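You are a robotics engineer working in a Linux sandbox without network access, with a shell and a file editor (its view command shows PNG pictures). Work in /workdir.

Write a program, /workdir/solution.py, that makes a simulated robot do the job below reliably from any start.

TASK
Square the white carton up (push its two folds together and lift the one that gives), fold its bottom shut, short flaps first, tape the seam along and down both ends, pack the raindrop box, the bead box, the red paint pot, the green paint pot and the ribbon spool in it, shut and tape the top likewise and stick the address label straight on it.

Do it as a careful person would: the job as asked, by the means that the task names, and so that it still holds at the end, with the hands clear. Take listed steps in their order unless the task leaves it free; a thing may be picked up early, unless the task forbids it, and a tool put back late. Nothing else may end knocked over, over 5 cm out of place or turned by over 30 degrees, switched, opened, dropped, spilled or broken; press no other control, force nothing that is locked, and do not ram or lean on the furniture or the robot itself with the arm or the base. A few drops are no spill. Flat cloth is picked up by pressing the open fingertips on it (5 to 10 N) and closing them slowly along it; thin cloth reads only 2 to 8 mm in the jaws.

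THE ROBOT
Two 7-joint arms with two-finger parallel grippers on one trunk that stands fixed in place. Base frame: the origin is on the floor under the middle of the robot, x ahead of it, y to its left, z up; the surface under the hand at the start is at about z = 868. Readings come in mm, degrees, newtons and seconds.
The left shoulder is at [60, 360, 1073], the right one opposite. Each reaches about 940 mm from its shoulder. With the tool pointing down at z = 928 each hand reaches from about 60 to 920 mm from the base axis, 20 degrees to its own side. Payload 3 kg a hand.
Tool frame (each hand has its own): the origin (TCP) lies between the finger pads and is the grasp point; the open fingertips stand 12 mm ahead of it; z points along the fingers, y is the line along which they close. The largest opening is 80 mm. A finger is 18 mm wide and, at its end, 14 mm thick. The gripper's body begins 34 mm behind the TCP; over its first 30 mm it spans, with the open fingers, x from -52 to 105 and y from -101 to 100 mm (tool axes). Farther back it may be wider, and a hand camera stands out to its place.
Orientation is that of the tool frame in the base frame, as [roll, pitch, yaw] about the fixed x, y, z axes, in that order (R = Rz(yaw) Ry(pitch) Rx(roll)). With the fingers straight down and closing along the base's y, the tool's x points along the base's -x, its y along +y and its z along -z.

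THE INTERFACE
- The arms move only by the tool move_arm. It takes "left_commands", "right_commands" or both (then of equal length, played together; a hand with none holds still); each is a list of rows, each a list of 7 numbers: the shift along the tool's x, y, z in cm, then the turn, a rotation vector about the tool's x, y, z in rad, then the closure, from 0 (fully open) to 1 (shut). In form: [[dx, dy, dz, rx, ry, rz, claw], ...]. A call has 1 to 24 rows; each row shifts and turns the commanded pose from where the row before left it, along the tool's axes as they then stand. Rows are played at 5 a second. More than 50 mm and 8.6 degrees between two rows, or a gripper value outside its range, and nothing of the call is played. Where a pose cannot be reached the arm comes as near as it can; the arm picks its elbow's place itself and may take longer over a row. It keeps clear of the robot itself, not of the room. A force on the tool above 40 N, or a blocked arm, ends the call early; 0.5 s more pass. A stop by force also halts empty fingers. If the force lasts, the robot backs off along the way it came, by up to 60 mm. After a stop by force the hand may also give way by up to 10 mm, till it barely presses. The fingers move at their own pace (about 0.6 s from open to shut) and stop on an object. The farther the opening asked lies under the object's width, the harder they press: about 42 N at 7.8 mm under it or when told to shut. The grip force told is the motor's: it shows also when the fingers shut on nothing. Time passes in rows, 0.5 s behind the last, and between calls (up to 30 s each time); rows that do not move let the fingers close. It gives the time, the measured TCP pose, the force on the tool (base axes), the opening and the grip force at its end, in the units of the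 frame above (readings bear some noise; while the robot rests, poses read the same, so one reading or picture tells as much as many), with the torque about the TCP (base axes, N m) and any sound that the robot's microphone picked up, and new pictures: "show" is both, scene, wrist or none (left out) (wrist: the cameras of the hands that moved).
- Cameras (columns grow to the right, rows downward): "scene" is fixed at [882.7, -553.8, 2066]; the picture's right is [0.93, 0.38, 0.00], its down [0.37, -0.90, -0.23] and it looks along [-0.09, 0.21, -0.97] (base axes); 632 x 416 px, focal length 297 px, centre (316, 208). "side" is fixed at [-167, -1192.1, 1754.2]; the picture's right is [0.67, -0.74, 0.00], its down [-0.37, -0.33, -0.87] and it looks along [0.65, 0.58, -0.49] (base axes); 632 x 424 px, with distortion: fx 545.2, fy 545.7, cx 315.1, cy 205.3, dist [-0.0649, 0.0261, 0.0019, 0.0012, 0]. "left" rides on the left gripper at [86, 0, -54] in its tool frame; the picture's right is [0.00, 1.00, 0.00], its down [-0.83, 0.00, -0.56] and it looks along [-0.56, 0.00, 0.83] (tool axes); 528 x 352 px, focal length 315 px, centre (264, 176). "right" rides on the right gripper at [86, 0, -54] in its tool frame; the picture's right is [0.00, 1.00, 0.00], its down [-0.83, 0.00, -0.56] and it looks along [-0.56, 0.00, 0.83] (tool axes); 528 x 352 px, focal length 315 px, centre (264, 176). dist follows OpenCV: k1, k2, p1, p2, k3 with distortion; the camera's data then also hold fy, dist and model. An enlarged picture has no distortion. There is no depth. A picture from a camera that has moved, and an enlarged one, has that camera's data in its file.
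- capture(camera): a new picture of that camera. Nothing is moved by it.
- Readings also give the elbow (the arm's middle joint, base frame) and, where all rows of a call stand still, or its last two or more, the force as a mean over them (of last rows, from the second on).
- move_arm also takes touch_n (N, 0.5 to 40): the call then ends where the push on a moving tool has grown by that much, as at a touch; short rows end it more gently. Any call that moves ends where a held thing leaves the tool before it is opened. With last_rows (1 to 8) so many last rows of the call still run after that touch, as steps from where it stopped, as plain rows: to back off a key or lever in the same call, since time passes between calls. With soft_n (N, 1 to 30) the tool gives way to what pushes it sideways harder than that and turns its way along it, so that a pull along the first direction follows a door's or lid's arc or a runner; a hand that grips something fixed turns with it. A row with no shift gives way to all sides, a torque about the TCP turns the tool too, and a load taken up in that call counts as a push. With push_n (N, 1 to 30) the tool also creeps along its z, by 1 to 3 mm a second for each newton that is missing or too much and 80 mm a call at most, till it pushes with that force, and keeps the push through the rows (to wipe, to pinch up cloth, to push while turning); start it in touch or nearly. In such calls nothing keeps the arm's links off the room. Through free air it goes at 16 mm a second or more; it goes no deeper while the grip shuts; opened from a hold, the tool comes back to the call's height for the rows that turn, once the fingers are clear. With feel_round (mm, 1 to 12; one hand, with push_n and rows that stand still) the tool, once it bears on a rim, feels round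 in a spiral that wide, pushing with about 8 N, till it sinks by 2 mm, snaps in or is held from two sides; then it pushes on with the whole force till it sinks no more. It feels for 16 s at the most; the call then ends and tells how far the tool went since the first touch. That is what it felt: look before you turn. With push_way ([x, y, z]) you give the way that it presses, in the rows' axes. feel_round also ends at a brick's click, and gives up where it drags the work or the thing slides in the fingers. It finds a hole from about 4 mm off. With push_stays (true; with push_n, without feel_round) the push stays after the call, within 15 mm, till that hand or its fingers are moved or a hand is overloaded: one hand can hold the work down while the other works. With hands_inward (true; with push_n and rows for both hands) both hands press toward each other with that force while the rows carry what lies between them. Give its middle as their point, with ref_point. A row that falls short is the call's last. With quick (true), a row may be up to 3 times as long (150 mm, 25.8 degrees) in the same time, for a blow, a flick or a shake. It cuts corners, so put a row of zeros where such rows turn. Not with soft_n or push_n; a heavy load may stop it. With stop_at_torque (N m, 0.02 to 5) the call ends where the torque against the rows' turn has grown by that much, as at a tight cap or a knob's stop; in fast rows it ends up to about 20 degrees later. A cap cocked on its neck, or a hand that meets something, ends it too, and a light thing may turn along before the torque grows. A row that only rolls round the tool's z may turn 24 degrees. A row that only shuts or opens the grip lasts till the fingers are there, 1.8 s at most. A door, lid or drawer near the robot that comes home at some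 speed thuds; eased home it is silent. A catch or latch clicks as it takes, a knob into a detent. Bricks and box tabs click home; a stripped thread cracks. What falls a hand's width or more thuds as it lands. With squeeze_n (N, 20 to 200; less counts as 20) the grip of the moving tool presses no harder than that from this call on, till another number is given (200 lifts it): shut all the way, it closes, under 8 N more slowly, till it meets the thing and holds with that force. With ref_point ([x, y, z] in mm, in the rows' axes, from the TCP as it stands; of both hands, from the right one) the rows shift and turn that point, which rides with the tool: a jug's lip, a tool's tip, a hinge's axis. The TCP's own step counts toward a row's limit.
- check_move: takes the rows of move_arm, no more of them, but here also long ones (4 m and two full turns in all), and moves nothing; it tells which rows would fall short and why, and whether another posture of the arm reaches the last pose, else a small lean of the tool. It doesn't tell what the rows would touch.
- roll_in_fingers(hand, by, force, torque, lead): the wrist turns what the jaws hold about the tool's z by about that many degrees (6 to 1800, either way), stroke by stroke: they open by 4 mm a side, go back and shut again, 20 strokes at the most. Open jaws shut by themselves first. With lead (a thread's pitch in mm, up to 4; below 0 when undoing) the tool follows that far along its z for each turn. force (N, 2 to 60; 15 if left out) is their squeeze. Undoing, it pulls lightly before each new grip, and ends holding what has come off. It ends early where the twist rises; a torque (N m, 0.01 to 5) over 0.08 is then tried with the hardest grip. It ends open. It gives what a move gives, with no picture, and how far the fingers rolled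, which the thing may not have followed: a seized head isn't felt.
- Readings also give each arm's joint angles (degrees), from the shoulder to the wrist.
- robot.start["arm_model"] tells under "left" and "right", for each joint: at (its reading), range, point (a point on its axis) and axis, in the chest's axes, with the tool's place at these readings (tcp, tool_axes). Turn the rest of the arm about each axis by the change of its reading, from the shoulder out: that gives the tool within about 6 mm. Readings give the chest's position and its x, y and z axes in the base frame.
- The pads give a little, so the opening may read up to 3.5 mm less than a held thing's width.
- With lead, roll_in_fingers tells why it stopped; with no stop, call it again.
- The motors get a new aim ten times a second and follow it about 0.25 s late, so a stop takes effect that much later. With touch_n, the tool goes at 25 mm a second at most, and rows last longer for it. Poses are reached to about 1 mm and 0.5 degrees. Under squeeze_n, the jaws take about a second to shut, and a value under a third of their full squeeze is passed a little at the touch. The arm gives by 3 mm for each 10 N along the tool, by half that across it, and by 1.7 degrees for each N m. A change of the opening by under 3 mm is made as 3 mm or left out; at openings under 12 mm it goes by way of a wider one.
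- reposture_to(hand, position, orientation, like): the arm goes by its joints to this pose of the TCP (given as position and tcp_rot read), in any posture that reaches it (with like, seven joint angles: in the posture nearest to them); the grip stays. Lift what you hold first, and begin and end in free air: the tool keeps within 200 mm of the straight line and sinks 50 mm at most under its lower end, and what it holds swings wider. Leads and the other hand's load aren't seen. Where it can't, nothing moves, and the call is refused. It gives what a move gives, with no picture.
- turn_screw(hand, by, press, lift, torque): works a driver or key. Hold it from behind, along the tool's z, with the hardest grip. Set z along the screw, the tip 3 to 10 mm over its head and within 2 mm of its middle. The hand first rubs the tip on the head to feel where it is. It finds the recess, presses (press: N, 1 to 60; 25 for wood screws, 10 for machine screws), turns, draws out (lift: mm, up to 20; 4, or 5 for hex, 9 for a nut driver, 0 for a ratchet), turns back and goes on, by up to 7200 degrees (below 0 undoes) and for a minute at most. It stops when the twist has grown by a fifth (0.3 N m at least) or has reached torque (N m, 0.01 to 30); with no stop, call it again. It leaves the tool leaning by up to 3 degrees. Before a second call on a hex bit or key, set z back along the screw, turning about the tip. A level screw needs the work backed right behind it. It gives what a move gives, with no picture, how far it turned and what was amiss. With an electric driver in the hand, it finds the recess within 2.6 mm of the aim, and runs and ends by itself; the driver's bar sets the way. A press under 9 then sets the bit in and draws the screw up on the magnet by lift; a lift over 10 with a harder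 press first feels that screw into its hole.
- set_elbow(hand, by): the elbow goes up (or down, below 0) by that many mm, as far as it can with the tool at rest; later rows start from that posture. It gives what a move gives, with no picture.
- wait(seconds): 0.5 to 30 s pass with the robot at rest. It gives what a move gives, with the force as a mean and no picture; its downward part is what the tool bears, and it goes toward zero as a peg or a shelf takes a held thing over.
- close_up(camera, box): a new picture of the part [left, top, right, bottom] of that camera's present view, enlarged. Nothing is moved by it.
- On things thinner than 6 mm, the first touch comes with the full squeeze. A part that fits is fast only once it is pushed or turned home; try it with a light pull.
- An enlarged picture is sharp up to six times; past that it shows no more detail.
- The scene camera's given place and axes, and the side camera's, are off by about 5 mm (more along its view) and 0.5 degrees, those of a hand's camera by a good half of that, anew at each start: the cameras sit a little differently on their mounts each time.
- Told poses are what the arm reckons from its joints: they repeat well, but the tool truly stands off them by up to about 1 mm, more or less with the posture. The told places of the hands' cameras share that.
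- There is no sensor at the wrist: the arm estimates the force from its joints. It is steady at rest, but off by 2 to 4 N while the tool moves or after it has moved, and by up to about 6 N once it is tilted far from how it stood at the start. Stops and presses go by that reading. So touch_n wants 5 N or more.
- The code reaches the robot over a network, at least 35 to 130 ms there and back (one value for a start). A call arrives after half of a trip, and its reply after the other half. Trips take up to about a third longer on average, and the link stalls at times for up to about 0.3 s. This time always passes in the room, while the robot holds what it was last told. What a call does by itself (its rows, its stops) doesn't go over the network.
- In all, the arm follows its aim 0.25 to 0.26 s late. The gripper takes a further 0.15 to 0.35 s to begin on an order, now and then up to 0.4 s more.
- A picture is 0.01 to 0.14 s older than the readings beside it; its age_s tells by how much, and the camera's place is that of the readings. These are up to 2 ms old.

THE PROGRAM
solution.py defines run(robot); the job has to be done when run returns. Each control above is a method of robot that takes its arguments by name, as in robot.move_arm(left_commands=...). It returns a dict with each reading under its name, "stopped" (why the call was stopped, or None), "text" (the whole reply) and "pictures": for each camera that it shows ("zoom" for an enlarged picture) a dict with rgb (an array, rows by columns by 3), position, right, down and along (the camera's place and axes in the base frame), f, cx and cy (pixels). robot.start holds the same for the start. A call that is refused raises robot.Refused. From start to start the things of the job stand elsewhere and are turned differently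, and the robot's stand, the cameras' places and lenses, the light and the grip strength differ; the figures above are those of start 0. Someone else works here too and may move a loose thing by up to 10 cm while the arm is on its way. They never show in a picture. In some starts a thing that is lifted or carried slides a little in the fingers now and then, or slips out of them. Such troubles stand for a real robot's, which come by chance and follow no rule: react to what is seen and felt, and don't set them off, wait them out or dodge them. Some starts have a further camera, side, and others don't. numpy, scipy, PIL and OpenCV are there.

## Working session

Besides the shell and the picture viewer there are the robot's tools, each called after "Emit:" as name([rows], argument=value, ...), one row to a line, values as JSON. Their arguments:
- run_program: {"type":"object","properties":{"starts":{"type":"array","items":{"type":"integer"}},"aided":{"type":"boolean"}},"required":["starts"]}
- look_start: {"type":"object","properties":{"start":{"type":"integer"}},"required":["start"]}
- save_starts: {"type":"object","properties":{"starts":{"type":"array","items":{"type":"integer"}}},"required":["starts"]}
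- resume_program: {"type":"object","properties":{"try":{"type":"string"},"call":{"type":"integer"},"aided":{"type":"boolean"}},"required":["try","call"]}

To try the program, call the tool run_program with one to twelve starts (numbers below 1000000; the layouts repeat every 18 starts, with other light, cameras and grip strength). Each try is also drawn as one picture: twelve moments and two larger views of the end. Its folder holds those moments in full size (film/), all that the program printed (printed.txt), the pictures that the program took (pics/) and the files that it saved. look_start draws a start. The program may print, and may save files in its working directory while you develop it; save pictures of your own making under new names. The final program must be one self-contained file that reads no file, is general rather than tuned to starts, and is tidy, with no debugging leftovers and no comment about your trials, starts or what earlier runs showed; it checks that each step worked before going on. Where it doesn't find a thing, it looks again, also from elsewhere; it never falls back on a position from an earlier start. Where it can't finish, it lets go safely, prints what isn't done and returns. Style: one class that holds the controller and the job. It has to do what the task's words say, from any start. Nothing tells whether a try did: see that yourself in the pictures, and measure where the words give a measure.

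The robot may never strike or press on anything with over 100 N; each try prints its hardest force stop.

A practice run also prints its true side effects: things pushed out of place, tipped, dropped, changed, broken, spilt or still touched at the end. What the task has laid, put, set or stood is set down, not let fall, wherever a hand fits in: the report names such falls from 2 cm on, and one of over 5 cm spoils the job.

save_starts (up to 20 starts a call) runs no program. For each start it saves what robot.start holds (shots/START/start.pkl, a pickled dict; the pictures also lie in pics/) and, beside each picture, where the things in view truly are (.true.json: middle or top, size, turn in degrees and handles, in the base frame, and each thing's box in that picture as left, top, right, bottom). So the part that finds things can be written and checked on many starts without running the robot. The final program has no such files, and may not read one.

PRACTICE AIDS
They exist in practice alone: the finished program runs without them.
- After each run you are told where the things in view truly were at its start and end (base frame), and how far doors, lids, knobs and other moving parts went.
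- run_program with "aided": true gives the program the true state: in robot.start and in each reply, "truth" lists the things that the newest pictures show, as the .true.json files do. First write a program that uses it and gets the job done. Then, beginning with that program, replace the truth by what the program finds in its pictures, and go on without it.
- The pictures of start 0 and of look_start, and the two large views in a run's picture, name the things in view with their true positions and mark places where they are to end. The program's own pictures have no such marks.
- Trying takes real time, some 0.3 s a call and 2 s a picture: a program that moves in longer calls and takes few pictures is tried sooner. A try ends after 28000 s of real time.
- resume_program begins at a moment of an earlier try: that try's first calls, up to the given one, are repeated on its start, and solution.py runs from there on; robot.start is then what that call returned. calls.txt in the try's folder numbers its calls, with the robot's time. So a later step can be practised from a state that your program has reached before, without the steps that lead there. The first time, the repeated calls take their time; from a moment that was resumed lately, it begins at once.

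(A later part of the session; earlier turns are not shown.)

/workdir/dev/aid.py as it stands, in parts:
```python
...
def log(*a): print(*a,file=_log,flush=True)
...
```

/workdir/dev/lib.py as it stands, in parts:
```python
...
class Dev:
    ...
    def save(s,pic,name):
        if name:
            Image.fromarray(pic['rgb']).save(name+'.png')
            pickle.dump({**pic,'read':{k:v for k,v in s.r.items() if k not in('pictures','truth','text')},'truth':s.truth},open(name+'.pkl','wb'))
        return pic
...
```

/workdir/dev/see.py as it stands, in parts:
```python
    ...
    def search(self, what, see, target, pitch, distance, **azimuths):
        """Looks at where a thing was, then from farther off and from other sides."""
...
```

Emit:
run_program(starts=[1011,1020,1009,1017], aided=true)

```text
start 1011: the program ran to its end; ended at 1163 s after 735 calls; force stops 1, the hardest at 41 N; side effects: order carton back top is still touched; order carton front top is still touched; picture: runs/085_start1011/film.png
truly, at the start (base frame, mm): white carton middle [610.0, -245.0, 870.0], turned -93.0 degrees; raindrop box middle [646.0, -61.0, 884.0], turned -24.0 degrees; white carton inside top [571.0, -243.0, 971.0], turned -93.0 degrees; bead box middle [727.0, 41.0, 885.0], turned -145.0 degrees; red paint pot middle [523.0, -15.0, 890.0], turned -58.0 degrees; green paint pot middle [520.0, 229.0, 890.0], turned -169.0 degrees; ribbon spool middle [517.0, 145.0, 881.0], turned -143.0 degrees; address label middle [816.0, -88.0, 943.0], turned -86.0 degrees; white carton back wall middle [600.0, -445.0, 881.0], turned to 178.0 degrees (shut 90.0, open 0.0); white carton left wall middle [611.0, -230.0, 877.0], turned to 2.0 degrees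 (shut 90.0, open 0.0); white carton back bottom flap middle [504.0, -440.0, 881.0], turned to 0.0 degrees (shut 90.0, open 0.0); white carton left bottom flap middle [519.0, -225.0, 877.0], turned to 0.0 degrees (shut 90.0, open 0.0); white carton right wall middle [599.0, -460.0, 873.0], turned to 2.0 degrees (shut 90.0, open 0.0); white carton front bottom flap middle [514.0, -240.0, 870.0], turned to 0.0 degrees (shut 90.0, open 0.0); white carton right bottom flap middle [507.0, -455.0, 873.0], turned to -0.0 degrees (shut 90.0, open 0.0); white carton back top flap middle [696.0, -449.0, 881.0], turned to 0.0 degrees (shut 90.0, open 0.0)
truly, at the end (base frame, mm): white carton middle [522.0, -145.0, 915.0], turned 17.0 degrees; raindrop box middle [573.0, -295.0, 891.0], turned -163.0 degrees; white carton inside top [552.0, -242.0, 876.0], turned 17.0 degrees; bead box middle [533.0, -170.0, 893.0], turned 108.0 degrees; red paint pot middle [577.0, -221.0, 898.0], turned 60.0 degrees; green paint pot middle [527.0, -237.0, 898.0], turned -97.0 degrees; ribbon spool middle [567.0, -278.0, 920.0], turned 153.0 degrees; address label middle [816.0, -88.0, 943.0], turned -86.0 degrees; white carton left top flap middle [490.0, -261.0, 958.0], turned to 89.0 degrees (shut 90.0, open 0.0); white carton front top flap middle [536.0, -188.0, 983.0], turned to 63.9 degrees (shut 90.0, open 0.0); white carton left wall middle [442.0, -276.0, 915.0], turned to 89.4 degrees (shut 90.0, open 0.0); white carton back top flap middle [570.0, -291.0, 972.0], turned to 77.3 degrees (shut 90.0, open 0.0); white carton left bottom flap middle [490.0, -261.0, 873.0], turned to 89.8 degrees (shut 90.0, open 0.0); white carton front bottom flap middle [537.0, -193.0, 870.0],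 turned to 90.0 degrees (shut 90.0, open 0.0); white carton right top flap middle [617.0, -223.0, 958.0], turned to 89.3 degrees (shut 90.0, open 0.0); white carton back bottom flap middle [569.0, -290.0, 870.0], turned to 90.0 degrees (shut 90.0, open 0.0)
truly, parts that move: white carton back wall turns from 90 (shut) to 0 (open) degrees: 178 at the start, 75.4 to 178 on the way, 90.6 at the end; white carton left wall turns from 90 (shut) to 0 (open) degrees: 2 at the start, 2 to 104.6 on the way, 89.4 at the end; white carton back bottom flap turns from 90 (shut) to 0 (open) degrees: 0 at the start, -23.9 to 90.2 on the way, 90 at the end; white carton left bottom flap turns from 90 (shut) to 0 (open) degrees: 0 at the start, 0 to 106.5 on the way, 89.8 at the end; white carton right wall turns from 90 (shut) to 0 (open) degrees: 2 at the start, 2 to 104.6 on the way, 89.4 at the end; white carton front bottom flap turns from 90 (shut) to 0 (open) degrees: 0 at the start, -22.7 to 90.3 on the way, 90 at the end; white carton right bottom flap turns from 90 (shut) to 0 (open) degrees: -0 at the start, -0.7 to 106.4 on the way, 89.8 at the end; white carton back top flap turns from 90 (shut) to 0 (open) degrees: 0 at the start, -17 to 90.2 on the way, 77.3 at the end
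STUCK shut2 stopped in row 12 (left hand): the force on the tool passed its limit at 41 N (the readings are from after the stop); the commanded pose is now the measured one

start 1020: the program ran to its end; ended at 237 s after 153 calls; force stops 0; side effects: none; picture: runs/085_start1020/film.png
truly, at the start (base frame, mm): white carton middle [722.0, -260.0, 870.0], turned -100.0 degrees; raindrop box middle [717.0, 5.0, 884.0], turned 70.0 degrees; white carton inside top [683.0, -253.0, 971.0], turned -100.0 degrees; bead box middle [696.0, 186.0, 885.0], turned -41.0 degrees; red paint pot middle [579.0, -47.0, 890.0], turned -54.0 degrees; green paint pot middle [734.0, -83.0, 890.0], turned 150.0 degrees; ribbon spool middle [729.0, 99.0, 881.0], turned 3.0 degrees; address label middle [870.0, 48.0, 943.0], turned -79.0 degrees; white carton back bottom flap middle [593.0, -440.0, 881.0], turned to 0.0 degrees (shut 90.0, open 0.0); white carton front bottom flap middle [627.0, -243.0, 870.0], turned to 0.0 degrees (shut 90.0, open 0.0); white carton left bottom flap middle [633.0, -229.0, 877.0], turned to 0.0 degrees (shut 90.0, open 0.0); white carton right bottom flap middle [595.0, -456.0, 873.0], turned to -0.0 degrees (shut 90.0, open 0.0); white carton back wall middle [688.0, -457.0, 881.0], turned to 178.0 degrees (shut 90.0, open 0.0); white carton left wall middle [725.0, -245.0, 877.0], turned to 2.0 degrees (shut 90.0, open 0.0); white carton right wall middle [686.0, -472.0, 873.0], turned to 2.0 degrees (shut 90.0, open 0.0); label feeder middle [892.0, 52.0, 905.0], turned -79.0 degrees
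truly, at the end (base frame, mm): white carton middle [722.0, -260.0, 870.0], turned -100.0 degrees; raindrop box middle [805.0, 195.0, 884.0], turned 1.0 degrees; white carton inside top [683.0, -253.0, 971.0], turned -100.0 degrees; bead box middle [696.0, 186.0, 885.0], turned -41.0 degrees; red paint pot middle [629.0, 150.0, 890.0], turned -58.0 degrees; green paint pot middle [746.0, -36.0, 888.0], turned 165.0 degrees; ribbon spool middle [562.0, 165.0, 881.0], turned 3.0 degrees; address label middle [870.0, 48.0, 943.0], turned -79.0 degrees; label feeder middle [892.0, 52.0, 905.0], turned -79.0 degrees; white carton left wall middle [725.0, -245.0, 877.0], turned to 2.0 degrees (shut 90.0, open 0.0); white carton left bottom flap middle [633.0, -229.0, 877.0], turned to 0.0 degrees (shut 90.0, open 0.0); white carton left top flap middle [816.0, -260.0, 877.0], turned to 0.0 degrees (shut 90.0, open 0.0); white carton front bottom flap middle [627.0, -243.0, 870.0], turned to 0.0 degrees (shut 90.0, open 0.0); white carton front top flap middle [817.0, -276.0, 870.0], turned to 0.0 degrees (shut 90.0, open 0.0); third bench drawer middle [706.0, -92.0, 695.0], slid to 0.0 (shut 0.0, open 360.0); white carton back wall middle [688.0, -457.0, 881.0], turned to 178.0 degrees (shut 90.0, open 0.0)
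truly, parts that move: white carton back bottom flap turns from 90 (shut) to 0 (open) degrees: 0 at the start, 0 to 0 on the way, 0 at the end; white carton front bottom flap turns from 90 (shut) to 0 (open) degrees: 0 at the start, 0 to 0 on the way, 0 at the end; white carton left bottom flap turns from 90 (shut) to 0 (open) degrees: 0 at the start, 0 to 0 on the way, 0 at the end; white carton right bottom flap turns from 90 (shut) to 0 (open) degrees: -0 at the start, -0 to -0 on the way, -0 at the end; white carton back wall turns from 90 (shut) to 0 (open) degrees: 178 at the start, 178 to 178 on the way, 178 at the end; white carton left wall turns from 90 (shut) to 0 (open) degrees: 2 at the start, 2 to 2 on the way, 2 at the end; white carton right wall turns from 90 (shut) to 0 (open) degrees: 2 at the start, 2 to 2 on the way, 2 at the end; third bench drawer slides from 0 (shut) to 360 (open) mm: 0 at the start, 0 to 0 on the way, 0 at the end
STUCK erect could not pick up the green paint pot

start 1009: the program ran to its end; ended at 782 s after 480 calls; force stops 0; side effects: none; picture: runs/085_start1009/film.png
truly, at the start (base frame, mm): white carton middle [610.0, -237.0, 870.0], turned -89.0 degrees; raindrop box middle [635.0, 225.0, 884.0], turned -89.0 degrees; white carton inside top [571.0, -238.0, 971.0], turned -89.0 degrees; bead box middle [565.0, 88.0, 885.0], turned 86.0 degrees; red paint pot middle [813.0, -142.0, 890.0], turned -177.0 degrees; green paint pot middle [663.0, 37.0, 890.0], turned 67.0 degrees; ribbon spool middle [628.0, -52.0, 881.0], turned -79.0 degrees; address label middle [765.0, 21.0, 943.0], turned -98.0 degrees; label feeder middle [787.0, 18.0, 905.0], turned -98.0 degrees; white carton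 left bottom flap middle [518.0, -224.0, 877.0], turned to 0.0 degrees (shut 90.0, open 0.0); white carton back bottom flap middle [518.0, -439.0, 881.0], turned to 0.0 degrees (shut 90.0, open 0.0); white carton front bottom flap middle [514.0, -239.0, 870.0], turned to 0.0 degrees (shut 90.0, open 0.0); white carton right bottom flap middle [523.0, -454.0, 873.0], turned to -0.0 degrees (shut 90.0, open 0.0); white carton left wall middle [610.0, -222.0, 877.0], turned to 2.0 degrees (shut 90.0, open 0.0); white carton back wall middle [615.0, -437.0, 881.0], turned to 178.0 degrees (shut 90.0, open 0.0); open cardboard box middle [717.0, 528.0, 988.0], turned -87.0 degrees
truly, at the end (base frame, mm): white carton middle [542.0, -106.0, 1014.0], turned -166.0 degrees; raindrop box middle [635.0, 225.0, 884.0], turned -89.0 degrees; white carton inside top [566.0, -205.0, 1054.0], turned -166.0 degrees; bead box middle [565.0, 88.0, 885.0], turned 86.0 degrees; red paint pot middle [468.0, 149.0, 890.0], turned -137.0 degrees; green paint pot middle [663.0, 37.0, 890.0], turned 67.0 degrees; ribbon spool middle [462.0, 60.0, 881.0], turned -100.0 degrees; address label middle [765.0, 21.0, 943.0], turned -98.0 degrees; white carton back bottom flap middle [581.0, -265.0, 1091.0], turned to 52.3 degrees (shut 90.0, open 0.0); white carton right bottom flap middle [502.0, -221.0, 1058.0], turned to 87.8 degrees (shut 90.0, open 0.0); white carton right wall middle [453.0, -233.0, 1014.0], turned to 89.9 degrees (shut 90.0, open 0.0); white carton back wall middle [591.0, -304.0, 1014.0], turned to 90.1 degrees (shut 90.0, open 0.0); white carton front bottom flap middle [551.0, -145.0, 1091.0], turned to 52.4 degrees (shut 90.0, open 0.0); white carton right top flap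 middle [453.0, -233.0, 922.0], turned to -0.0 degrees (shut 90.0, open 0.0); white carton back top flap middle [591.0, -303.0, 918.0], turned to 0.8 degrees (shut 90.0, open 0.0); white carton left bottom flap middle [630.0, -189.0, 1058.0], turned to 87.8 degrees (shut 90.0, open 0.0)
truly, parts that move: white carton left bottom flap turns from 90 (shut) to 0 (open) degrees: 0 at the start, -0.1 to 107.2 on the way, 87.8 at the end; white carton back bottom flap turns from 90 (shut) to 0 (open) degrees: 0 at the start, -22 to 90.2 on the way, 52.3 at the end; white carton front bottom flap turns from 90 (shut) to 0 (open) degrees: 0 at the start, -23.3 to 90.2 on the way, 52.4 at the end; white carton right bottom flap turns from 90 (shut) to 0 (open) degrees: -0 at the start, -0.1 to 106.7 on the way, 87.8 at the end; white carton left wall turns from 90 (shut) to 0 (open) degrees: 2 at the start, 2 to 104.1 on the way, 89.9 at the end; white carton back wall turns from 90 (shut) to 0 (open) degrees: 178 at the start, 75.9 to 178 on the way, 90.1 at the end; white carton left top flap turns from 90 (shut) to 0 (open) degrees: 0 at the start, 0 to 0 on the way, 0 at the end; white carton front top flap turns from 90 (shut) to 0 (open) degrees: 0 at the start, -0.6 to 1.5 on the way, 1.5 at the end
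STUCK tape could not tape the seam

start 1017: the program ran to its end; ended at 1366 s after 879 calls; force stops 0; side effects: none; picture: runs/085_start1017/film.png
truly, at the start (base frame, mm): white carton middle [725.0, -197.0, 870.0], turned -104.0 degrees; raindrop box middle [730.0, 9.0, 884.0], turned 17.0 degrees; white carton inside top [687.0, -187.0, 971.0], turned -104.0 degrees; bead box middle [701.0, 164.0, 885.0], turned -5.0 degrees; red paint pot middle [647.0, 241.0, 890.0], turned 9.0 degrees; green paint pot middle [520.0, 59.0, 890.0], turned 46.0 degrees; ribbon spool middle [606.0, 117.0, 881.0], turned -147.0 degrees; address label middle [871.0, -29.0, 943.0], turned -88.0 degrees; white carton back bottom flap middle [582.0, -366.0, 881.0], turned to 0.0 degrees (shut 90.0, open 0.0); white carton right bottom flap middle [582.0, -382.0, 873.0], turned to -0.0 degrees (shut 90.0, open 0.0); white carton back wall middle [676.0, -390.0, 881.0], turned to 178.0 degrees (shut 90.0, open 0.0); white carton front bottom flap middle [632.0, -173.0, 870.0], turned to 0.0 degrees (shut 90.0, open 0.0); white carton left bottom flap middle [640.0, -159.0, 877.0], turned to 0.0 degrees (shut 90.0, open 0.0); white carton right wall middle [672.0, -405.0, 873.0], turned to 2.0 degrees (shut 90.0, open 0.0); white carton left wall middle [729.0, -182.0, 877.0], turned to 2.0 degrees (shut 90.0, open 0.0); white carton back top flap middle [769.0, -414.0, 881.0], turned to 0.0 degrees (shut 90.0, open 0.0)
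truly, at the end (base frame, mm): white carton middle [570.0, -104.0, 915.0], turned 10.0 degrees; raindrop box middle [599.0, -260.0, 891.0], turned 10.0 degrees; white carton inside top [588.0, -204.0, 876.0], turned 10.0 degrees; bead box middle [576.0, -131.0, 893.0], turned 101.0 degrees; red paint pot middle [613.0, -186.0, 898.0], turned 65.0 degrees; green paint pot middle [561.0, -195.0, 898.0], turned -99.0 degrees; ribbon spool middle [596.0, -242.0, 920.0], turned 133.0 degrees; address label middle [573.0, -157.0, 963.0], turned -80.0 degrees; white carton left top flap middle [523.0, -216.0, 957.0], turned to 89.8 degrees (shut 90.0, open 0.0); white carton back top flap middle [597.0, -255.0, 961.0], turned to 89.7 degrees (shut 90.0, open 0.0); white carton left wall middle [473.0, -225.0, 915.0], turned to 90.0 degrees (shut 90.0, open 0.0); white carton back wall middle [606.0, -305.0, 915.0], turned to 90.0 degrees (shut 90.0, open 0.0)
truly, parts that move: white carton back bottom flap turns from 90 (shut) to 0 (open) degrees: 0 at the start, -24.1 to 90.2 on the way, 90 at the end; white carton right bottom flap turns from 90 (shut) to 0 (open) degrees: -0 at the start, -0 to 106 on the way, 89.8 at the end; white carton back wall turns from 90 (shut) to 0 (open) degrees: 178 at the start, 75.6 to 178 on the way, 90 at the end; white carton front bottom flap turns from 90 (shut) to 0 (open) degrees: 0 at the start, -24.4 to 90.2 on the way, 90 at the end; white carton left bottom flap turns from 90 (shut) to 0 (open) degrees: 0 at the start, 0 to 107.3 on the way, 89.8 at the end; white carton right wall turns from 90 (shut) to 0 (open) degrees: 2 at the start, 2 to 104.4 on the way, 90 at the end; white carton left wall turns from 90 (shut) to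 0 (open) degrees: 2 at the start, 2 to 104.4 on the way, 90 at the end; white carton back top flap turns from 90 (shut) to 0 (open) degrees: 0 at the start, -17.1 to 90.2 on the way, 89.7 at the end
```

```bash
cd /workdir/runs; tail -22 085_start1011/log.txt | cut -c1-260; grep -n 'edge' 085_start1011/log.txt | head -2; echo ------; sed -n '/== tape/,$p' 085_start1009/log.txt | grep -v 'feel\|look\|park\|rise\|OFF' | cut -c1-230 | head -70;  grep -n 'edge' 085_start1009/log.txt | head -2
```

```text
1131 fold_long_flaps.press R[ 580 -284 1007] F[ 5 -8  3] w0 | C[ 526 -132  915] y12 t90 lw89 bb90 lb90 fb90 rb90 bt57 lt90 ft90 rt90
1132 fold_long_flaps.press R[ 579 -277  994] F[ 2 -7  5] w0 | C[ 526 -132  915] y12 t90 lw89 bb90 lb90 fb90 rb90 bt73 lt90 ft90 rt90
1133 fold_long_flaps.press R[ 578 -275  979] F[ 4 -7  6] w0 | C[ 526 -132  915] y12 t90 lw89 bb90 lb90 fb90 rb90 bt90 lt90 ft90 rt90
1136 attempt.fold_long_flaps L[ 459 -113 1075] F[ 3 -1 -1] w0 R[ 593 -350 1078] F[ 4 -2 -1] w0 | C[ 525 -131  915] y12 t90 lw89 bb90 lb90 fb90 rb90 bt44 lt88 ft52 rt88
OFF fold_long_flaps left [-1.9  1.3 -3.8] 0.6
1138 park.rise L[ 460 -114 1157] F[ 0  2 -1] w0 | C[ 525 -131  915] y12 t90 lw89 bb90 lb90 fb90 rb90 bt44 lt88 ft52 rt88
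OFF rise left [-1.2  0.4 -3.4] 0.7
1140 park.rise R[ 593 -350 1160] F[ 2 -2  1] w0 | C[ 525 -131  915] y12 t90 lw89 bb90 lb90 fb90 rb90 bt44 lt88 ft52 rt88
1143 search.park L[ 380  480 1231] F[ 1 -1 -1] w0 R[ 380 -480 1230] F[ 2 -2 -1] w0 | C[ 525 -131  915] y12 t90 lw89 bb90 lb90 fb90 rb90 bt44 lt88 ft52 rt88
1144 park.reposture R[ 380 -480 1230] F[ 1  0 -1] w0 q[-13 -39  -4 131  -3  87 -17] e[ -73 -335 1370] | C[ 525 -131  915] y12 t90 lw89 bb90 lb90 fb90 rb90 bt44 lt88 ft52 rt88
1148 search.look L[ 396  -47 1269] F[-1  2  1] w80 R[ 396 -410 1271] F[ 2  0 -2] w80 | C[ 525 -131  915] y12 t90 lw89 bb90 lb90 fb90 rb90 bt44 lt88 ft52 rt88
OFF look left [-0.8 -0.2 -2.6] 0.7
1152 search.park L[ 381  480 1231] F[ 0  1 -1] w80 R[ 380 -479 1230] F[ 1 -1  0] w80 | C[ 525 -131  915] y12 t90 lw89 bb90 lb90 fb90 rb90 bt44 lt88 ft52 rt88
SEE carton 2 [ 1.4  3.7 -0. ] (array([ 547.6, -226.8]), 12.0)
SKEW 0.9 [53.  46.1]  C[ 525 -131  915] y12 t90 lw89 bb90 lb90 fb90 rb90 bt44 lt88 ft52 rt88
1153 fold_shut.even_flaps R[ 380 -560 1230] F[3 0 0] w80 | C[ 525 -131  915] y12 t90 lw89 bb90 lb90 fb90 rb90 bt44 lt88 ft52 rt88
1156 even_flaps.hold_flaps L[ 639   79 1207] F[0 0 0] w80 q[14 17 14 76 -4 87 28] e[ 220  298 1351] | C[ 525 -131  915] y12 t90 lw89 bb90 lb90 fb90 rb90 bt44 lt88 ft52 rt88
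OFF hold_flaps left [-0.7 -0.7 -3.3] 0.6
1160 even_flaps.hold_flaps L[ 461 -240 1049] F[1 2 2] w80 q[ 41  23  20  97 -41  44  68] e[ 188  207 1332] | C[ 525 -131  915] y12 t90 lw89 bb90 lb90 fb90 rb90 bt44 lt88 ft52 rt88
OFF hold_flaps left [-2.6  1.3 -4.8] 0.5
1163 even_flaps.hold_flaps L[ 461 -243 1002] F[0 4 5] w58 q[ 44  27  17  98 -46  42  73] e[ 196  193 1318] STOP stopped in row 12 (left hand): the force on the tool passed its limit at 41 N (t | C[ 523 -144  915] y17 t90 lw89 bb90 lb90 fb90 rb90 bt76 lt89 ft64
STUCK shut2 stopped in row 12 (left hand): the force on the tool passed its limit at 41 N (the readings are from after the stop); the commanded pose is now the measured one
15:edge 420.0 315.0 station (array([ 554., -230.,  868.]), 11.0) square [ 520.  -166.5  868. ] pack [ 532. -175.  868.] mount {'left': array([-2.6, -1.5, -1.3]), 'right': array([-1. ,  1.2,  2.3])}
------
== tape t=461.1
SEE gun 1 [-0.4 -0.5  0.5] (array([ 605.6, -624.5]), 13.5)
468 tape.hold_flaps L[ 642   82 1208] F[ 0  0 -1] w80 q[ 7 18 22 75 -6 87 29] e[ 225  306 1350] | C[ 546 -109 1014] y-165 t90 lb89 bb52 fb53 rb89 lw89
471 tape.hold_flaps L[ 490 -224 1151] F[2 0 1] w80 q[ 31  20  31  88 -39  56  63] e[ 190  230 1343] | C[ 546 -109 1014] y-165 t90 lb89 bb52 fb53 rb89 lw89
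474 tape.hold_flaps L[ 489 -225 1077] F[ 1 -1  8] w50 q[ 32  23  28  95 -43  48  69] e[ 202  222 1333] | C[ 544 -110 1014] y-165 t90 lb90 bb90 fb90 rb90 lw89
SEE gun 1 [-0.4 -0.3  0.4] (array([ 605.6, -624.3]), 13.4)
484 take_gun.reposture R[ 543 -640 1125] F[ 0 -1 -2] w80 q[-34   1   4 107  -2  73 -41] e[ 140 -406 1386] | C[ 544 -111 1014] y-165 t90 lb90 bb90 fb90 rb90 lw89
486 tape.take_gun R[ 570 -651  958] F[ 0 -1 -1] w52 | C[ 544 -111 1014] y-165 t90 lb90 bb90 fb90 rb90 lw89
STAYED red [ 3.3 -0.2 -0.4] 0.92
490 tape.take_gun R[ 570 -651  898] F[1 0 0] w52 | C[ 544 -111 1014] y-165 t90 lb90 bb90 fb90 rb90 lw89
492 take_gun.jaws R[ 570 -651  897] F[-1  1  0] w22 | C[ 544 -111 1014] y-165 t90 lb90 bb90 fb90 rb90 lw89
497 attempt.roll_tape R[ 439 -496 1033] F[-1 -2 -2] w22 q[-37  22   0 108  31 124 -13] e[ 217 -477 1334] | C[ 544 -111 1014] y-165 t90 lb90 bb90 fb90 rb90 lw89
502 attempt.roll_tape R[ 679 -176 1265] F[-2  1 -6] w22 q[-16  29  16  83  88 111  53] e[ 283 -399 1308] | C[ 544 -111 1014] y-165 t90 lb90 bb90 fb90 rb90 lw89
504 attempt.roll_tape R[ 733 -161 1180] F[-2  1 -6] w22 q[-12  42  16  75  87 105  67] e[ 329 -397 1254] | C[ 544 -111 1014] y-165 t90 lb90 bb90 fb90 rb90 lw89
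505 roll_tape.roll_on_end R[ 737 -160 1180] F[-2  1 -4] w22 | C[ 544 -111 1014] y-165 t90 lb90 bb90 fb90 rb90 lw89
517 roll_tape.roll_on_end R[ 706 -168 1238] F[ 2  2 -6] w24 | C[ 544 -111 1015] y-165 t90 lb90 bb90 fb90 rb90 lw89
NOTE setback the tape does not stick
519 tape R[ 697 -171 1241] F[-2  2 -6] w22 | C[ 544 -111 1014] y-165 t90 lb90 bb90 fb90 rb90 lw89
520 tape R[ 679 -176 1266] F[-2 -1 -4] w22 | C[ 544 -111 1014] y-165 t90 lb90 bb90 fb90 rb90 lw89
522 tape R[ 627 -334 1267] F[-1  2 -4] w22 | C[ 544 -111 1014] y-165 t90 lb90 bb90 fb90 rb90 lw89
525 tape R[ 514 -462 1190] F[-2  0 -4] w22 | C[ 544 -111 1014] y-165 t90 lb90 bb90 fb90 rb90 lw89
527 tape R[ 440 -495 1034] F[-1 -1  0] w22 | C[ 544 -111 1014] y-165 t90 lb90 bb90 fb90 rb90 lw89
529 tape R[ 455 -515 1023] F[-2 -1 -3] w22 | C[ 544 -111 1014] y-165 t90 lb90 bb90 fb90 rb90 lw89
530 tape R[ 472 -534 1012] F[-1  0 -3] w22 | C[ 544 -111 1014] y-165 t90 lb90 bb90 fb90 rb90 lw89
532 tape R[ 489 -554  997] F[ 0 -1 -7] w22 | C[ 544 -111 1014] y-165 t90 lb90 bb90 fb90 rb90 lw89
533 tape R[ 505 -573  981] F[-1 -1 -4] w22 | C[ 544 -111 1014] y-165 t90 lb90 bb90 fb90 rb90 lw89
534 tape R[ 522 -593  963] F[-1 -1 -4] w22 | C[ 544 -111 1014] y-165 t90 lb90 bb90 fb90 rb90 lw89
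535 tape R[ 538 -612  942] F[ 0  0 -2] w22 | C[ 544 -111 1014] y-165 t90 lb90 bb90 fb90 rb90 lw89
536 tape R[ 554 -632  921] F[-1 -2 -2] w22 | C[ 544 -111 1014] y-165 t90 lb90 bb90 fb90 rb90 lw89
538 tape R[ 570 -651  898] F[ 0 -1 -2] w22 | C[ 544 -111 1014] y-165 t90 lb90 bb90 fb90 rb90 lw89
541 tape R[ 570 -651 1018] F[0 0 0] w52 | C[ 544 -111 1014] y-165 t90 lb90 bb90 fb90 rb90 lw89
542 tape L[ 490 -224 1144] F[ 0 -1 -1] w48 | C[ 544 -109 1014] y-166 t90 lb88 bb52 fb52 rb88 lw89
SEE carton 2 [-0.1  1.4  0.4] (array([ 568.5, -206.3]), 14.4)
SKEW -0.4 []  C[ 544 -109 1014] y-166 t90 lb88 bb52 fb52 rb88 lw90
SEE carton 2 [-0.3  0.7 -0.4] (array([ 568.3, -207. ]), 13.6)
SKEW 0.5 [51.2 52. ]  C[ 544 -109 1014] y-166 t90 lb88 bb52 fb52 rb88 lw90
SEE gun 1 [-0.  -0.6  0.3] (array([ 609. , -624.6]), 14.3)
574 tape.hold_flaps L[ 639   82 1211] F[ 0 -1 -1] w80 q[ 6 17 23 76 -6 87 29] e[ 221  308 1353] | C[ 544 -109 1014] y-166 t90 lb88 bb52 fb52 rb88 lw90
578 tape.hold_flaps L[ 483 -224 1155] F[ 1  0 -1] w80 q[ 33  19  29  89 -37  55  61] e[ 183  231 1347] | C[ 544 -109 1014] y-166 t90 lb88 bb52 fb52 rb88 lw90
581 tape.hold_flaps L[ 484 -224 1079] F[ 1 -1  5] w47 q[ 31  22  29  96 -43  47  68] e[ 199  226 1336] | C[ 542 -108 1014] y-166 t90 lb90 bb88 fb88 rb90 lw90
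SEE gun 1 [ 0.1 -0.7  0.2] (array([ 609.1, -624.7]), 14.2)
593 take_gun.reposture R[ 546 -640 1125] F[ 0 -2  0] w80 q[-34   2   5 106  -2  73 -42] e[ 143 -408 1385] | C[ 542 -109 1014] y-166 t90 lb90 bb90 fb90 rb90 lw90
596 tape.take_gun R[ 575 -652  958] F[0 0 0] w52 | C[ 542 -109 1014] y-166 t90 lb90 bb90 fb90 rb90 lw90
STAYED red [-0.3 -1.2 -0.4] 0.91
599 tape.take_gun R[ 575 -652  898] F[ 0 -2  0] w52 | C[ 542 -109 1014] y-166 t90 lb90 bb90 fb90 rb90 lw90
601 take_gun.jaws R[ 575 -652  898] F[-1 -2  2] w22 | C[ 542 -109 1014] y-166 t90 lb90 bb90 fb90 rb90 lw90
606 attempt.roll_tape R[ 440 -495 1033] F[-1 -1  0] w22 q[-37  22   1 108  31 123 -14] e[ 216 -478 1334] | C[ 542 -109 1014] y-166 t90 lb90 bb90 fb90 rb90 lw90
611 attempt.roll_tape R[ 679 -180 1265] F[-1  1 -5] w22 q[-16  28  17  84  88 110  52] e[ 279 -401 1312] | C[ 542 -109 1014] y-166 t90 lb90 bb90 fb90 rb90 lw90
613 attempt.roll_tape R[ 734 -166 1181] F[-3  0 -5] w22 q[-13  40  16  77  87 104  66] e[ 324 -400 1261] | C[ 542 -109 1014] y-166 t90 lb90 bb90 fb90 rb90 lw90
614 roll_tape.roll_on_end R[ 738 -166 1181] F[-1  2 -4] w22 | C[ 542 -109 1014] y-166 t90 lb90 bb90 fb90 rb90 lw90
626 roll_tape.roll_on_end R[ 706 -173 1240] F[ 2  1 -5] w24 | C[ 542 -109 1014] y-166 t90 lb90 bb90 fb90 rb90 lw90
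NOTE setback the tape does not stick
628 tape R[ 698 -175 1243] F[-1  1 -6] w22 | C[ 542 -109 1014] y-166 t90 lb90 bb90 fb90 rb90 lw90
629 tape R[ 679 -179 1266] F[-2  0 -6] w22 | C[ 542 -109 1014] y-166 t90 lb90 bb90 fb90 rb90 lw90
631 tape R[ 623 -339 1267] F[ 0  2 -4] w22 | C[ 542 -109 1014] y-166 t90 lb90 bb90 fb90 rb90 lw90
634 tape R[ 508 -465 1189] F[-1  0 -6] w22 | C[ 542 -109 1014] y-166 t90 lb90 bb90 fb90 rb90 lw90
636 tape R[ 442 -495 1034] F[-2 -1  4] w22 | C[ 542 -109 1014] y-166 t90 lb90 bb90 fb90 rb90 lw90
637 tape R[ 458 -514 1023] F[ 0  1 -3] w22 | C[ 542 -109 1014] y-166 t90 lb90 bb90 fb90 rb90 lw90
639 tape R[ 474 -534 1011] F[ 0 -1 -4] w22 | C[ 542 -109 1014] y-166 t90 lb90 bb90 fb90 rb90 lw90
641 tape R[ 490 -553  997] F[-2 -1 -4] w22 | C[ 542 -109 1014] y-166 t90 lb90 bb90 fb90 rb90 lw90
642 tape R[ 506 -573  980] F[ 0 -2 -4] w22 | C[ 542 -109 1014] y-166 t90 lb90 bb90 fb90 rb90 lw90
643 tape R[ 523 -593  962] F[ 0 -1 -4] w22 | C[ 542 -109 1014] y-166 t90 lb90 bb90 fb90 rb90 lw90
644 tape R[ 539 -612  942] F[ 0 -1 -3] w22 | C[ 542 -109 1014] y-166 t90 lb90 bb90 fb90 rb90 lw90
646 tape R[ 555 -631  921] F[ 0 -2 -3] w22 | C[ 542 -109 1014] y-166 t90 lb90 bb90 fb90 rb90 lw90
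647 tape R[ 572 -651  899] F[1 0 0] w22 | C[ 542 -109 1014] y-166 t90 lb90 bb90 fb90 rb90 lw90
650 tape R[ 572 -650 1018] F[ 0 -1  0] w52 | C[ 542 -109 1014] y-166 t90 lb90 bb90 fb90 rb90 lw90
651 tape L[ 484 -224 1146] F[-1  0 -2] w48 | C[ 542 -108 1014] y-166 t90 lb88 bb52 fb52 rb88 lw90
SEE carton 2 [1.  0.7 0.3] (array([ 567.6, -206. ]), 14.3)
SKEW -0.3 []  C[ 542 -108 1014] y-166 t90 lb88 bb52 fb52 rb88 lw90
SEE carton 2 [0.9 0.5 0.1] (array([ 567.5, -206.1]), 14.1)
15:edge 420.0 318.0 station (array([ 566., -195.,  868.]), 11.200000000000001) square [ 520.  -148.2  868. ] pack [ 532. -175.  868.] mount {'left': array([ 2.2, -0.1, -2.1]), 'right': array([ 1. ,  1.1, -4.7])}
```

```bash
cd /workdir/runs; grep -v 'park\|OFF' 085_start1020/log.txt | cut -c1-200 | tail -75
```

```text
125 take.jaws R[654 -34 904] F[-2  2 -1] w39 | C[ 722 -260  870] y-100 t0
126 take.rise R[654 -34 919] F[-2  1 -2] w39 | C[ 722 -260  870] y-100 t0
129 travel.rise R[654 -34 994] F[-1  0 -1] w39 | C[ 722 -260  870] y-100 t0
131 set_aside.travel R[626 149 993] F[-1  0 -2] w39 | C[ 722 -260  870] y-100 t0
132 set_down.descend R[625 150 979] F[0 1 1] w39 | C[ 722 -260  870] y-100 t0
135 set_down.descend R[625 149 917] F[-1  0  0] w39 | C[ 722 -260  870] y-100 t0
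136 set_down.feel R[625 149 915] F[0 0 0] w39 | C[ 722 -260  870] y-100 t0
136 set_down.feel R[625 149 913] F[0 0 0] w39 | C[ 722 -260  870] y-100 t0
137 set_down.feel R[625 149 910] F[ 0 -1 -1] w39 | C[ 722 -260  870] y-100 t0
138 set_down.feel R[625 149 908] F[-1 -1  0] w39 | C[ 722 -260  870] y-100 t0
139 set_down.feel R[625 149 905] F[-1  0  0] w39 | C[ 722 -260  870] y-100 t0
139 set_down.feel R[625 150 904] F[-1  0  2] w39 | C[ 722 -260  870] y-100 t0
141 set_down.jaws R[625 149 903] F[-1  0  0] w51 | C[ 722 -260  870] y-100 t0
151 search.look L[ 512  192 1184] F[ 0  0 -1] w80 | C[ 722 -260  870] y-100 t0
SEE red paint pot 1 [-11.2   5.4  -0. ] (array([617.8, 155.4]), 0.0)
154 search.look L[ 630  -14 1183] F[ 0  0 -1] w80 | C[ 722 -260  870] y-100 t0
SEE green paint pot 1 [-2.   3.2  0. ] (array([732. , -79.8]), 0.0)
161 take.travel R[732 -79 993] F[-2  1  0] w56 | C[ 722 -260  870] y-100 t0
163 set_aside.take R[732 -80 985] F[ 0  2 -1] w56 | C[ 722 -260  870] y-100 t0
SEE green paint pot 1 [-4.4  0.8  0. ] (array([729.6, -82.2]), 0.0)
164 set_aside.take R[730 -83 964] F[ 1 -1  1] w56 | C[ 722 -260  870] y-100 t0
167 take.descend R[729 -82 904] F[0 0 2] w56 | C[ 722 -260  870] y-100 t0
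168 take.jaws R[729 -82 904] F[0 0 2] w39 | C[ 722 -260  870] y-100 t0
170 take.rise R[729 -82 919] F[ 0  0 -2] w39 | C[ 722 -260  870] y-100 t0
NOTE moved green paint pot [ 12.  46. -18.] to [746. -36. 888.] tilt 88 hands [719 178]
173 travel.rise R[ 728  -82 1059] F[-3  1  0] w14 heard=thud STOP stopped in row 7 (right hand): the held thing left the tool; the commanded pose  | C[ 722 -260  870] y-100 t0
182 search.look L[ 628  -15 1183] F[-1 -1 -1] w80 | C[ 722 -260  870] y-100 t0
SEE green paint pot 1 [-0.5  2.4  0. ] (array([745.5, -33.6]), 73.8)
NOTE fallen green paint pot (40, 45, 40, False) tilt 88
191 take.travel R[745 -34 993] F[0 1 0] w56 | C[ 722 -260  870] y-100 t0
193 set_aside.take R[745 -34 979] F[-1  1  1] w56 | C[ 722 -260  870] y-100 t0
SEE green paint pot 1 [-2.  -3.6  0. ] (array([744. , -39.6]), 0.0)
NOTE fallen green paint pot (40, 40, 45, True) tilt 88
194 travel.rise R[745 -34 993] F[-1  1 -1] w56 | C[ 722 -260  870] y-100 t0
197 take.travel R[743 -40 992] F[-1 -2  0] w56 | C[ 722 -260  870] y-100 t0
198 set_aside.take R[743 -39 984] F[-3  0  3] w56 | C[ 722 -260  870] y-100 t0
SEE green paint pot 1 [-2.1  0.7  0. ] (array([743.9, -35.3]), 76.4)
NOTE fallen green paint pot (40, 45, 40, False) tilt 88
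201 take.travel R[744 -35 992] F[1 1 0] w56 | C[ 722 -260  870] y-100 t0
202 set_aside.take R[744 -35 979] F[0 0 3] w56 | C[ 722 -260  870] y-100 t0
SEE green paint pot 1 [-2.4 -3.6  0. ] (array([743.6, -39.6]), 0.0)
NOTE fallen green paint pot (40, 40, 45, True) tilt 88
204 travel.rise R[744 -35 994] F[-1  1  0] w56 | C[ 722 -260  870] y-100 t0
206 take.travel R[743 -40 993] F[-1  1  0] w56 | C[ 722 -260  870] y-100 t0
208 set_aside.take R[744 -39 984] F[-1  2  1] w56 | C[ 722 -260  870] y-100 t0
SEE green paint pot 1 [-2.1  0.5 -0. ] (array([743.9, -35.5]), 76.2)
NOTE fallen green paint pot (40, 45, 40, False) tilt 88
211 take.travel R[744 -36 993] F[0 1 1] w56 | C[ 722 -260  870] y-100 t0
212 set_aside.take R[744 -35 980] F[-1  2  1] w56 | C[ 722 -260  870] y-100 t0
SEE green paint pot 1 [-2.3 -3.7  0. ] (array([743.7, -39.7]), 0.0)
NOTE fallen green paint pot (40, 40, 45, True) tilt 88
213 travel.rise R[744 -35 993] F[ 0  1 -2] w56 | C[ 722 -260  870] y-100 t0
216 take.travel R[744 -39 993] F[ 0 -2 -2] w56 | C[ 722 -260  870] y-100 t0
217 set_aside.take R[744 -39 984] F[0 0 0] w56 | C[ 722 -260  870] y-100 t0
SEE green paint pot 1 [-1.9  0.6  0. ] (array([744.1, -35.4]), -103.7)
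NOTE fallen green paint pot (40, 45, 40, False) tilt 88
220 take.travel R[744 -35 992] F[-1  1 -1] w56 | C[ 722 -260  870] y-100 t0
221 set_aside.take R[744 -36 979] F[-2  0  0] w56 | C[ 722 -260  870] y-100 t0
SEE green paint pot 1 [-2.2 -3.9  0. ] (array([743.8, -39.9]), 0.0)
NOTE fallen green paint pot (40, 40, 45, True) tilt 88
223 travel.rise R[744 -36 993] F[-1  0 -2] w56 | C[ 722 -260  870] y-100 t0
225 take.travel R[743 -40 993] F[0 0 1] w56 | C[ 722 -260  870] y-100 t0
226 set_aside.take R[744 -40 984] F[-1 -1  0] w56 | C[ 722 -260  870] y-100 t0
SEE green paint pot 1 [-2.2  0.7  0. ] (array([743.8, -35.3]), 76.2)
NOTE fallen green paint pot (40, 45, 40, False) tilt 88
229 take.travel R[744 -35 993] F[-4  2  0] w56 | C[ 722 -260  870] y-100 t0
231 set_aside.take R[744 -35 979] F[-1  2  0] w56 | C[ 722 -260  870] y-100 t0
SEE green paint pot 1 [-1.9 -3.8  0. ] (array([744.1, -39.8]), 0.0)
NOTE fallen green paint pot (40, 40, 45, True) tilt 88
232 travel.rise R[744 -35 993] F[-1  1 -1] w56 | C[ 722 -260  870] y-100 t0
235 take.travel R[743 -40 993] F[-1  0  1] w56 | C[ 722 -260  870] y-100 t0
236 set_aside.take R[744 -40 984] F[-2  0  2] w56 | C[ 722 -260  870] y-100 t0
SEE green paint pot 1 [-2.1  0.7  0. ] (array([743.9, -35.3]), -103.5)
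NOTE fallen green paint pot (40, 45, 40, False) tilt 88
STUCK erect could not pick up the green paint pot
```

```bash
cd /workdir/runs; ls 085_start1011/*.png 085_start1009/*.png; sed -n '/== tape/,$p' 085_start1009/log.txt | grep 'roll_on_end' | cut -c1-100 | head -40; cd ../dev; cat G T; cat sheet.py
```

```text
085_start1009/a0517_setback.png
085_start1009/a0626_setback.png
085_start1009/a0735_setback.png
085_start1009/a0781_stuck.png
085_start1009/film.png
085_start1011/a0571_taped.png
085_start1011/a0773_setback.png
085_start1011/a1163_stuck.png
085_start1011/film.png
505 roll_tape.roll_on_end R[ 737 -160 1180] F[-2  1 -4] w22 | C[ 544 -111 1014] y-165 t90 lb90 bb90 
OFF roll_on_end right [-1.3  1.9 -3.9] 0.6
506 roll_on_end.feel R[ 735 -161 1180] F[-2  1 -6] w22 | C[ 544 -111 1014] y-165 t90 lb90 bb90 fb90 
506 roll_on_end.feel R[ 734 -161 1180] F[-1  1 -4] w22 | C[ 544 -111 1014] y-165 t90 lb90 bb90 fb90 
OFF roll_on_end right [-1.6  1.8 -3.7] 0.5
507 roll_on_end.feel R[ 732 -162 1180] F[-2  2 -5] w22 | C[ 544 -111 1014] y-165 t90 lb90 bb90 fb90 
508 roll_on_end.feel R[ 731 -162 1180] F[-2  2 -4] w22 | C[ 544 -111 1014] y-165 t90 lb90 bb90 fb90 
OFF roll_on_end right [-1.1  1.3 -3.1] 0.5
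509 roll_on_end.feel R[ 730 -162 1180] F[-2  1 -5] w22 | C[ 544 -111 1014] y-165 t90 lb90 bb90 fb90 
510 roll_on_end.feel R[ 728 -163 1180] F[ 0  2 -5] w22 | C[ 544 -111 1014] y-165 t90 lb90 bb90 fb90 
511 roll_on_end.feel R[ 727 -163 1180] F[ 2  0 -5] w22 | C[ 544 -111 1014] y-165 t90 lb90 bb90 fb90 
512 roll_on_end.feel R[ 726 -164 1180] F[ 1  1 -4] w22 | C[ 544 -111 1014] y-165 t90 lb90 bb90 fb90 
OFF roll_on_end right [-0.7  1.7 -3. ] 1.0
512 roll_on_end.feel R[ 724 -164 1180] F[ 3  1 -6] w22 | C[ 544 -111 1014] y-165 t90 lb90 bb90 fb90 
513 roll_on_end.feel R[ 723 -164 1180] F[ 2  2 -5] w22 | C[ 544 -111 1014] y-165 t90 lb90 bb90 fb90 
514 roll_on_end.feel R[ 721 -165 1180] F[ 3  2 -5] w22 | C[ 544 -111 1014] y-165 t90 lb90 bb90 fb90 
515 roll_on_end.feel R[ 720 -165 1180] F[ 2  1 -5] w23 | C[ 544 -111 1014] y-165 t90 lb90 bb90 fb90 
517 roll_tape.roll_on_end R[ 706 -168 1238] F[ 2  2 -6] w24 | C[ 544 -111 1015] y-165 t90 lb90 bb90 
614 roll_tape.roll_on_end R[ 738 -166 1181] F[-1  2 -4] w22 | C[ 542 -109 1014] y-166 t90 lb90 bb90 
615 roll_on_end.feel R[ 736 -166 1181] F[-1  2 -5] w22 | C[ 542 -109 1014] y-166 t90 lb90 bb90 fb90 
616 roll_on_end.feel R[ 735 -166 1181] F[-2  2 -5] w22 | C[ 542 -109 1014] y-166 t90 lb90 bb90 fb90 
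616 roll_on_end.feel R[ 733 -167 1181] F[ 0  0 -5] w22 | C[ 542 -109 1014] y-166 t90 lb90 bb90 fb90 
617 roll_on_end.feel R[ 732 -167 1181] F[-1  0 -5] w22 | C[ 542 -109 1014] y-166 t90 lb90 bb90 fb90 
OFF roll_on_end right [ 0.   1.7 -2.8] 0.5
618 roll_on_end.feel R[ 730 -167 1181] F[-1  1 -5] w22 | C[ 542 -109 1014] y-166 t90 lb90 bb90 fb90 
OFF roll_on_end right [ 0.5  1.3 -2.7] 0.5
619 roll_on_end.feel R[ 729 -168 1181] F[-1  2 -5] w22 | C[ 542 -109 1014] y-166 t90 lb90 bb90 fb90 
620 roll_on_end.feel R[ 728 -168 1182] F[ 2  2 -6] w22 | C[ 542 -109 1014] y-166 t90 lb90 bb90 fb90 
621 roll_on_end.feel R[ 726 -169 1182] F[ 2  1 -6] w22 | C[ 542 -109 1014] y-166 t90 lb90 bb90 fb90 
622 roll_on_end.feel R[ 725 -169 1181] F[ 3  0 -5] w22 | C[ 542 -109 1014] y-166 t90 lb90 bb90 fb90 
622 roll_on_end.feel R[ 724 -169 1182] F[ 3  1 -4] w22 | C[ 542 -109 1014] y-166 t90 lb90 bb90 fb90 
623 roll_on_end.feel R[ 722 -170 1182] F[ 2  2 -4] w22 | C[ 542 -109 1014] y-166 t90 lb90 bb90 fb90 
624 roll_on_end.feel R[ 721 -170 1182] F[ 2  2 -4] w23 | C[ 542 -109 1014] y-166 t90 lb90 bb90 fb90 
626 roll_tape.roll_on_end R[ 706 -173 1240] F[ 2  1 -5] w24 | C[ 542 -109 1014] y-166 t90 lb90 bb90 
722 roll_tape.roll_on_end R[ 738 -165 1180] F[-2  0 -4] w22 | C[ 542 -107 1014] y-166 t90 lb90 bb90 
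OFF roll_on_end right [ 1.4  0.3 -2.9] 0.5
723 roll_on_end.feel R[ 736 -165 1181] F[-1  0 -5] w22 | C[ 542 -107 1014] y-166 t90 lb90 bb90 fb90 
OFF roll_on_end right [ 1.3 -0.  -2.5] 0.5
724 roll_on_end.feel R[ 734 -165 1181] F[-2  0 -5] w22 | C[ 542 -107 1014] y-166 t90 lb90 bb90 fb90 
725 roll_on_end.feel R[ 733 -166 1181] F[-2  1 -5] w22 | C[ 542 -107 1014] y-166 t90 lb90 bb90 fb90 
#!/usr/bin/env python3
# condensed log of a run: G [run] [from-stage] [to-stage]; repeated callers are folded to their last line
import sys,glob,re
a=sys.argv[1:]+[None]*3
run=sorted(glob.glob('/workdir/runs/*'))[-1] if a[0] in(None,'-') else glob.glob(f'/workdir/runs/{a[0]}'+('' if '_' in a[0] else '*'))[0]
on=a[1] is None; L=[]
for l in open(run+'/log.txt'):
    l=re.sub(r' +',' ',l.rstrip()).replace('[ ','[')
    if l.startswith('== '):
        if l.split()[1]==a[1]: on=True
        if l.split()[1]==a[2]: on=False
    if on and not l.startswith('OFF'): L.append(l)
prev=None
for i,l in enumerate(L):
    w=l.split(); nxt=L[i+1].split() if i+1<len(L) else []
    if len(w)>1 and len(nxt)>1 and w[1]==nxt[1] and re.search('feel|squeeze|lower_pinched|park',w[1]) and not re.search('STOP|SHORT|heard',l): continue
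    if '|' in l:
        h,t=l.split('|',1); l=h+('|'+t if t!=prev else ''); prev=t
    print(l[:200])
#!/usr/bin/env python3
# brief of the last N runs (or of named ones): only large SEE errors, stops, results
import sys,glob,re,os
runs=sorted(glob.glob('/workdir/runs/*')); a=sys.argv[1:]
runs=runs[-int(a[0]):] if len(a[0])<3 else [r for r in runs if os.path.basename(r)[:3] in a]
for r in runs:
    print('##',os.path.basename(r)); stage=''; seen=set()
    for l in open(r+'/log.txt'):
        l=re.sub(r' +',' ',l.rstrip().replace('np.float64','').replace('array','')).replace('[ ','[').split('|')[0]
        if l.startswith('=='): stage=l.split()[1]; continue
        if l.startswith('SEE'):
            m=re.search(r'\d \[([-\d. ]+)\]',l)
            if m:
                e=[abs(float(x)) for x in m.group(1).split()]
                if max(e[:2])<(12 if stage=='plan' else 6) and e[2]<(8 if stage=='plan' else 2.5): continue
            elif 'no truth' in l and 'gun' in l: continue
        elif not re.search('STOP|SHORT|STUCK|^whole False|^label|^NOTE',l) or 'search.look' in l and 'stretched' in l: continue
        key=re.sub(r'[-\d. ]+','',l)[:45]
        if key in seen and not l.startswith('SEE carton'): continue
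        seen.add(key); print(stage,l[:150])
import sys,glob
from PIL import Image, ImageDraw
run=sorted(glob.glob('/workdir/runs/*'))[-1] if sys.argv[1]=='-' else glob.glob(f'/workdir/runs/{sys.argv[1]}*')[0]
cols=int(sys.argv[2]); names=[]
for a in sys.argv[3:]: names+=sorted(glob.glob(f'{run}/{a}.png'))
w,h=(632,421) if cols<=3 else (474,316)
W=Image.new('RGB',(w*cols,h*((len(names)+cols-1)//cols)))
for i,n in enumerate(names):
    im=Image.open(n).convert('RGB'); 
    if im.size[0]>w: im=im.resize((w,int(im.size[1]*w/im.size[0])),Image.LANCZOS)
    ImageDraw.Draw(im).text((4,4),n.split('/')[-1],fill=(255,255,0)); W.paste(im,(w*(i%cols),h*(i//cols)))
if names: W.save('/workdir/pics/s.png'); print(run,W.size)
```

```bash
cd /workdir/dev; python3 - <<'EOF'
from PIL import Image
fs=['../runs/085_start1009/a0517_setback.png','../runs/085_start1011/a1163_stuck.png']
ims=[Image.open(f).convert('RGB') for f in fs]; print([i.size for i in ims])
W=Image.new('RGB',(1500,500))
for k,i in enumerate(ims): W.paste(i.resize((750,500),Image.LANCZOS),(750*k,0))
W.save('../pics/s.png')
EOF
grep -h 'grip_force' ../start0/*.txt 2>/dev/null | head; python3 - <<'EOF'
import glob,re
# how the far-wall roll ended in earlier dev runs: feel count and last force
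for r in sorted(glob.glob('/workdir/runs/08[0-5]*/log.txt')):
    L=[l for l in open(r) if 'roll_on_end' in l and not l.startswith('OFF')]
    out=[]; cur=[]
    for l in L:
        m=re.search(r'R\[([-\d ]+)\] F\[([-\d ]+)\] w(\d+)',l); p=[int(x) for x in m.group(1).split()]; f=[int(x) for x in m.group(2).split()]
        cur.append((p,f,m.group(3),'rip' in l))
        if 'roll_tape.roll_on_end' in l and len(cur)>1:
            if cur[0][0][0]>560: out.append(f"n{len(cur)-2} f0={cur[0][1][0]} touch={cur[-2][1][0]} end={cur[-1][1][0]} w{cur[-1][2]} {'rip' if cur[-1][3] else 'NORIP'}")
            cur=[]
    print(r.split('/')[-2],' | '.join(out))
EOF
```

```text
[(632, 421), (632, 421)]
080_start26 
080_start32 
080_start34 
080_start36 
080_start39 
080_start40 
080_start41 
080_start43 
080_start45 
080_start47 
081_start26 
081_start41 n7 f0=0 touch=5 end=5 w24 rip | n5 f0=-2 touch=5 end=4 w23 rip
082_start26 n10 f0=0 touch=5 end=6 w23 rip | n7 f0=0 touch=5 end=6 w23 rip
082_start34 n12 f0=1 touch=5 end=6 w24 rip | n12 f0=-1 touch=4 end=3 w23 rip
082_start40 n12 f0=0 touch=4 end=5 w23 rip | n10 f0=0 touch=5 end=5 w24 rip
082_start41 n6 f0=0 touch=5 end=4 w23 rip | n9 f0=-1 touch=6 end=5 w24 rip
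083_start43 n11 f0=3 touch=8 end=7 w23 rip | n12 f0=3 touch=7 end=7 w24 rip
083_start45 n9 f0=1 touch=6 end=7 w22 rip | n8 f0=2 touch=7 end=7 w22 rip
083_start46 n6 f0=-2 touch=4 end=6 w22 rip | n6 f0=-1 touch=4 end=7 w22 rip
083_start47 n8 f0=-1 touch=4 end=5 w23 rip | n5 f0=-2 touch=3 end=6 w23 rip
083_start48 n8 f0=2 touch=8 end=7 w23 rip | n9 f0=1 touch=7 end=5 w23 rip
083_start49 n12 f0=0 touch=4 end=4 w24 rip | n12 f0=2 touch=6 end=6 w24 rip
083_start50 n10 f0=-4 touch=2 end=2 w23 rip | n10 f0=-3 touch=2 end=2 w23 rip
083_start51 n10 f0=-1 touch=4 end=6 w23 rip | n12 f0=0 touch=5 end=6 w24 rip
083_start53 n9 f0=1 touch=8 end=8 w23 rip | n8 f0=3 touch=9 end=8 w23 rip
083_start54 n9 f0=-3 touch=3 end=4 w23 rip | n9 f0=-3 touch=3 end=3 w23 rip
085_start1009 n12 f0=-2 touch=2 end=2 w24 NORIP | n12 f0=-1 touch=2 end=2 w24 NORIP | n12 f0=-2 touch=2 end=2 w24 NORIP
085_start1011 n9 f0=3 touch=9 end=11 w22 rip
085_start1017 n10 f0=0 touch=6 end=7 w22 rip | n10 f0=0 touch=5 end=6 w23 rip
085_start1020 
```

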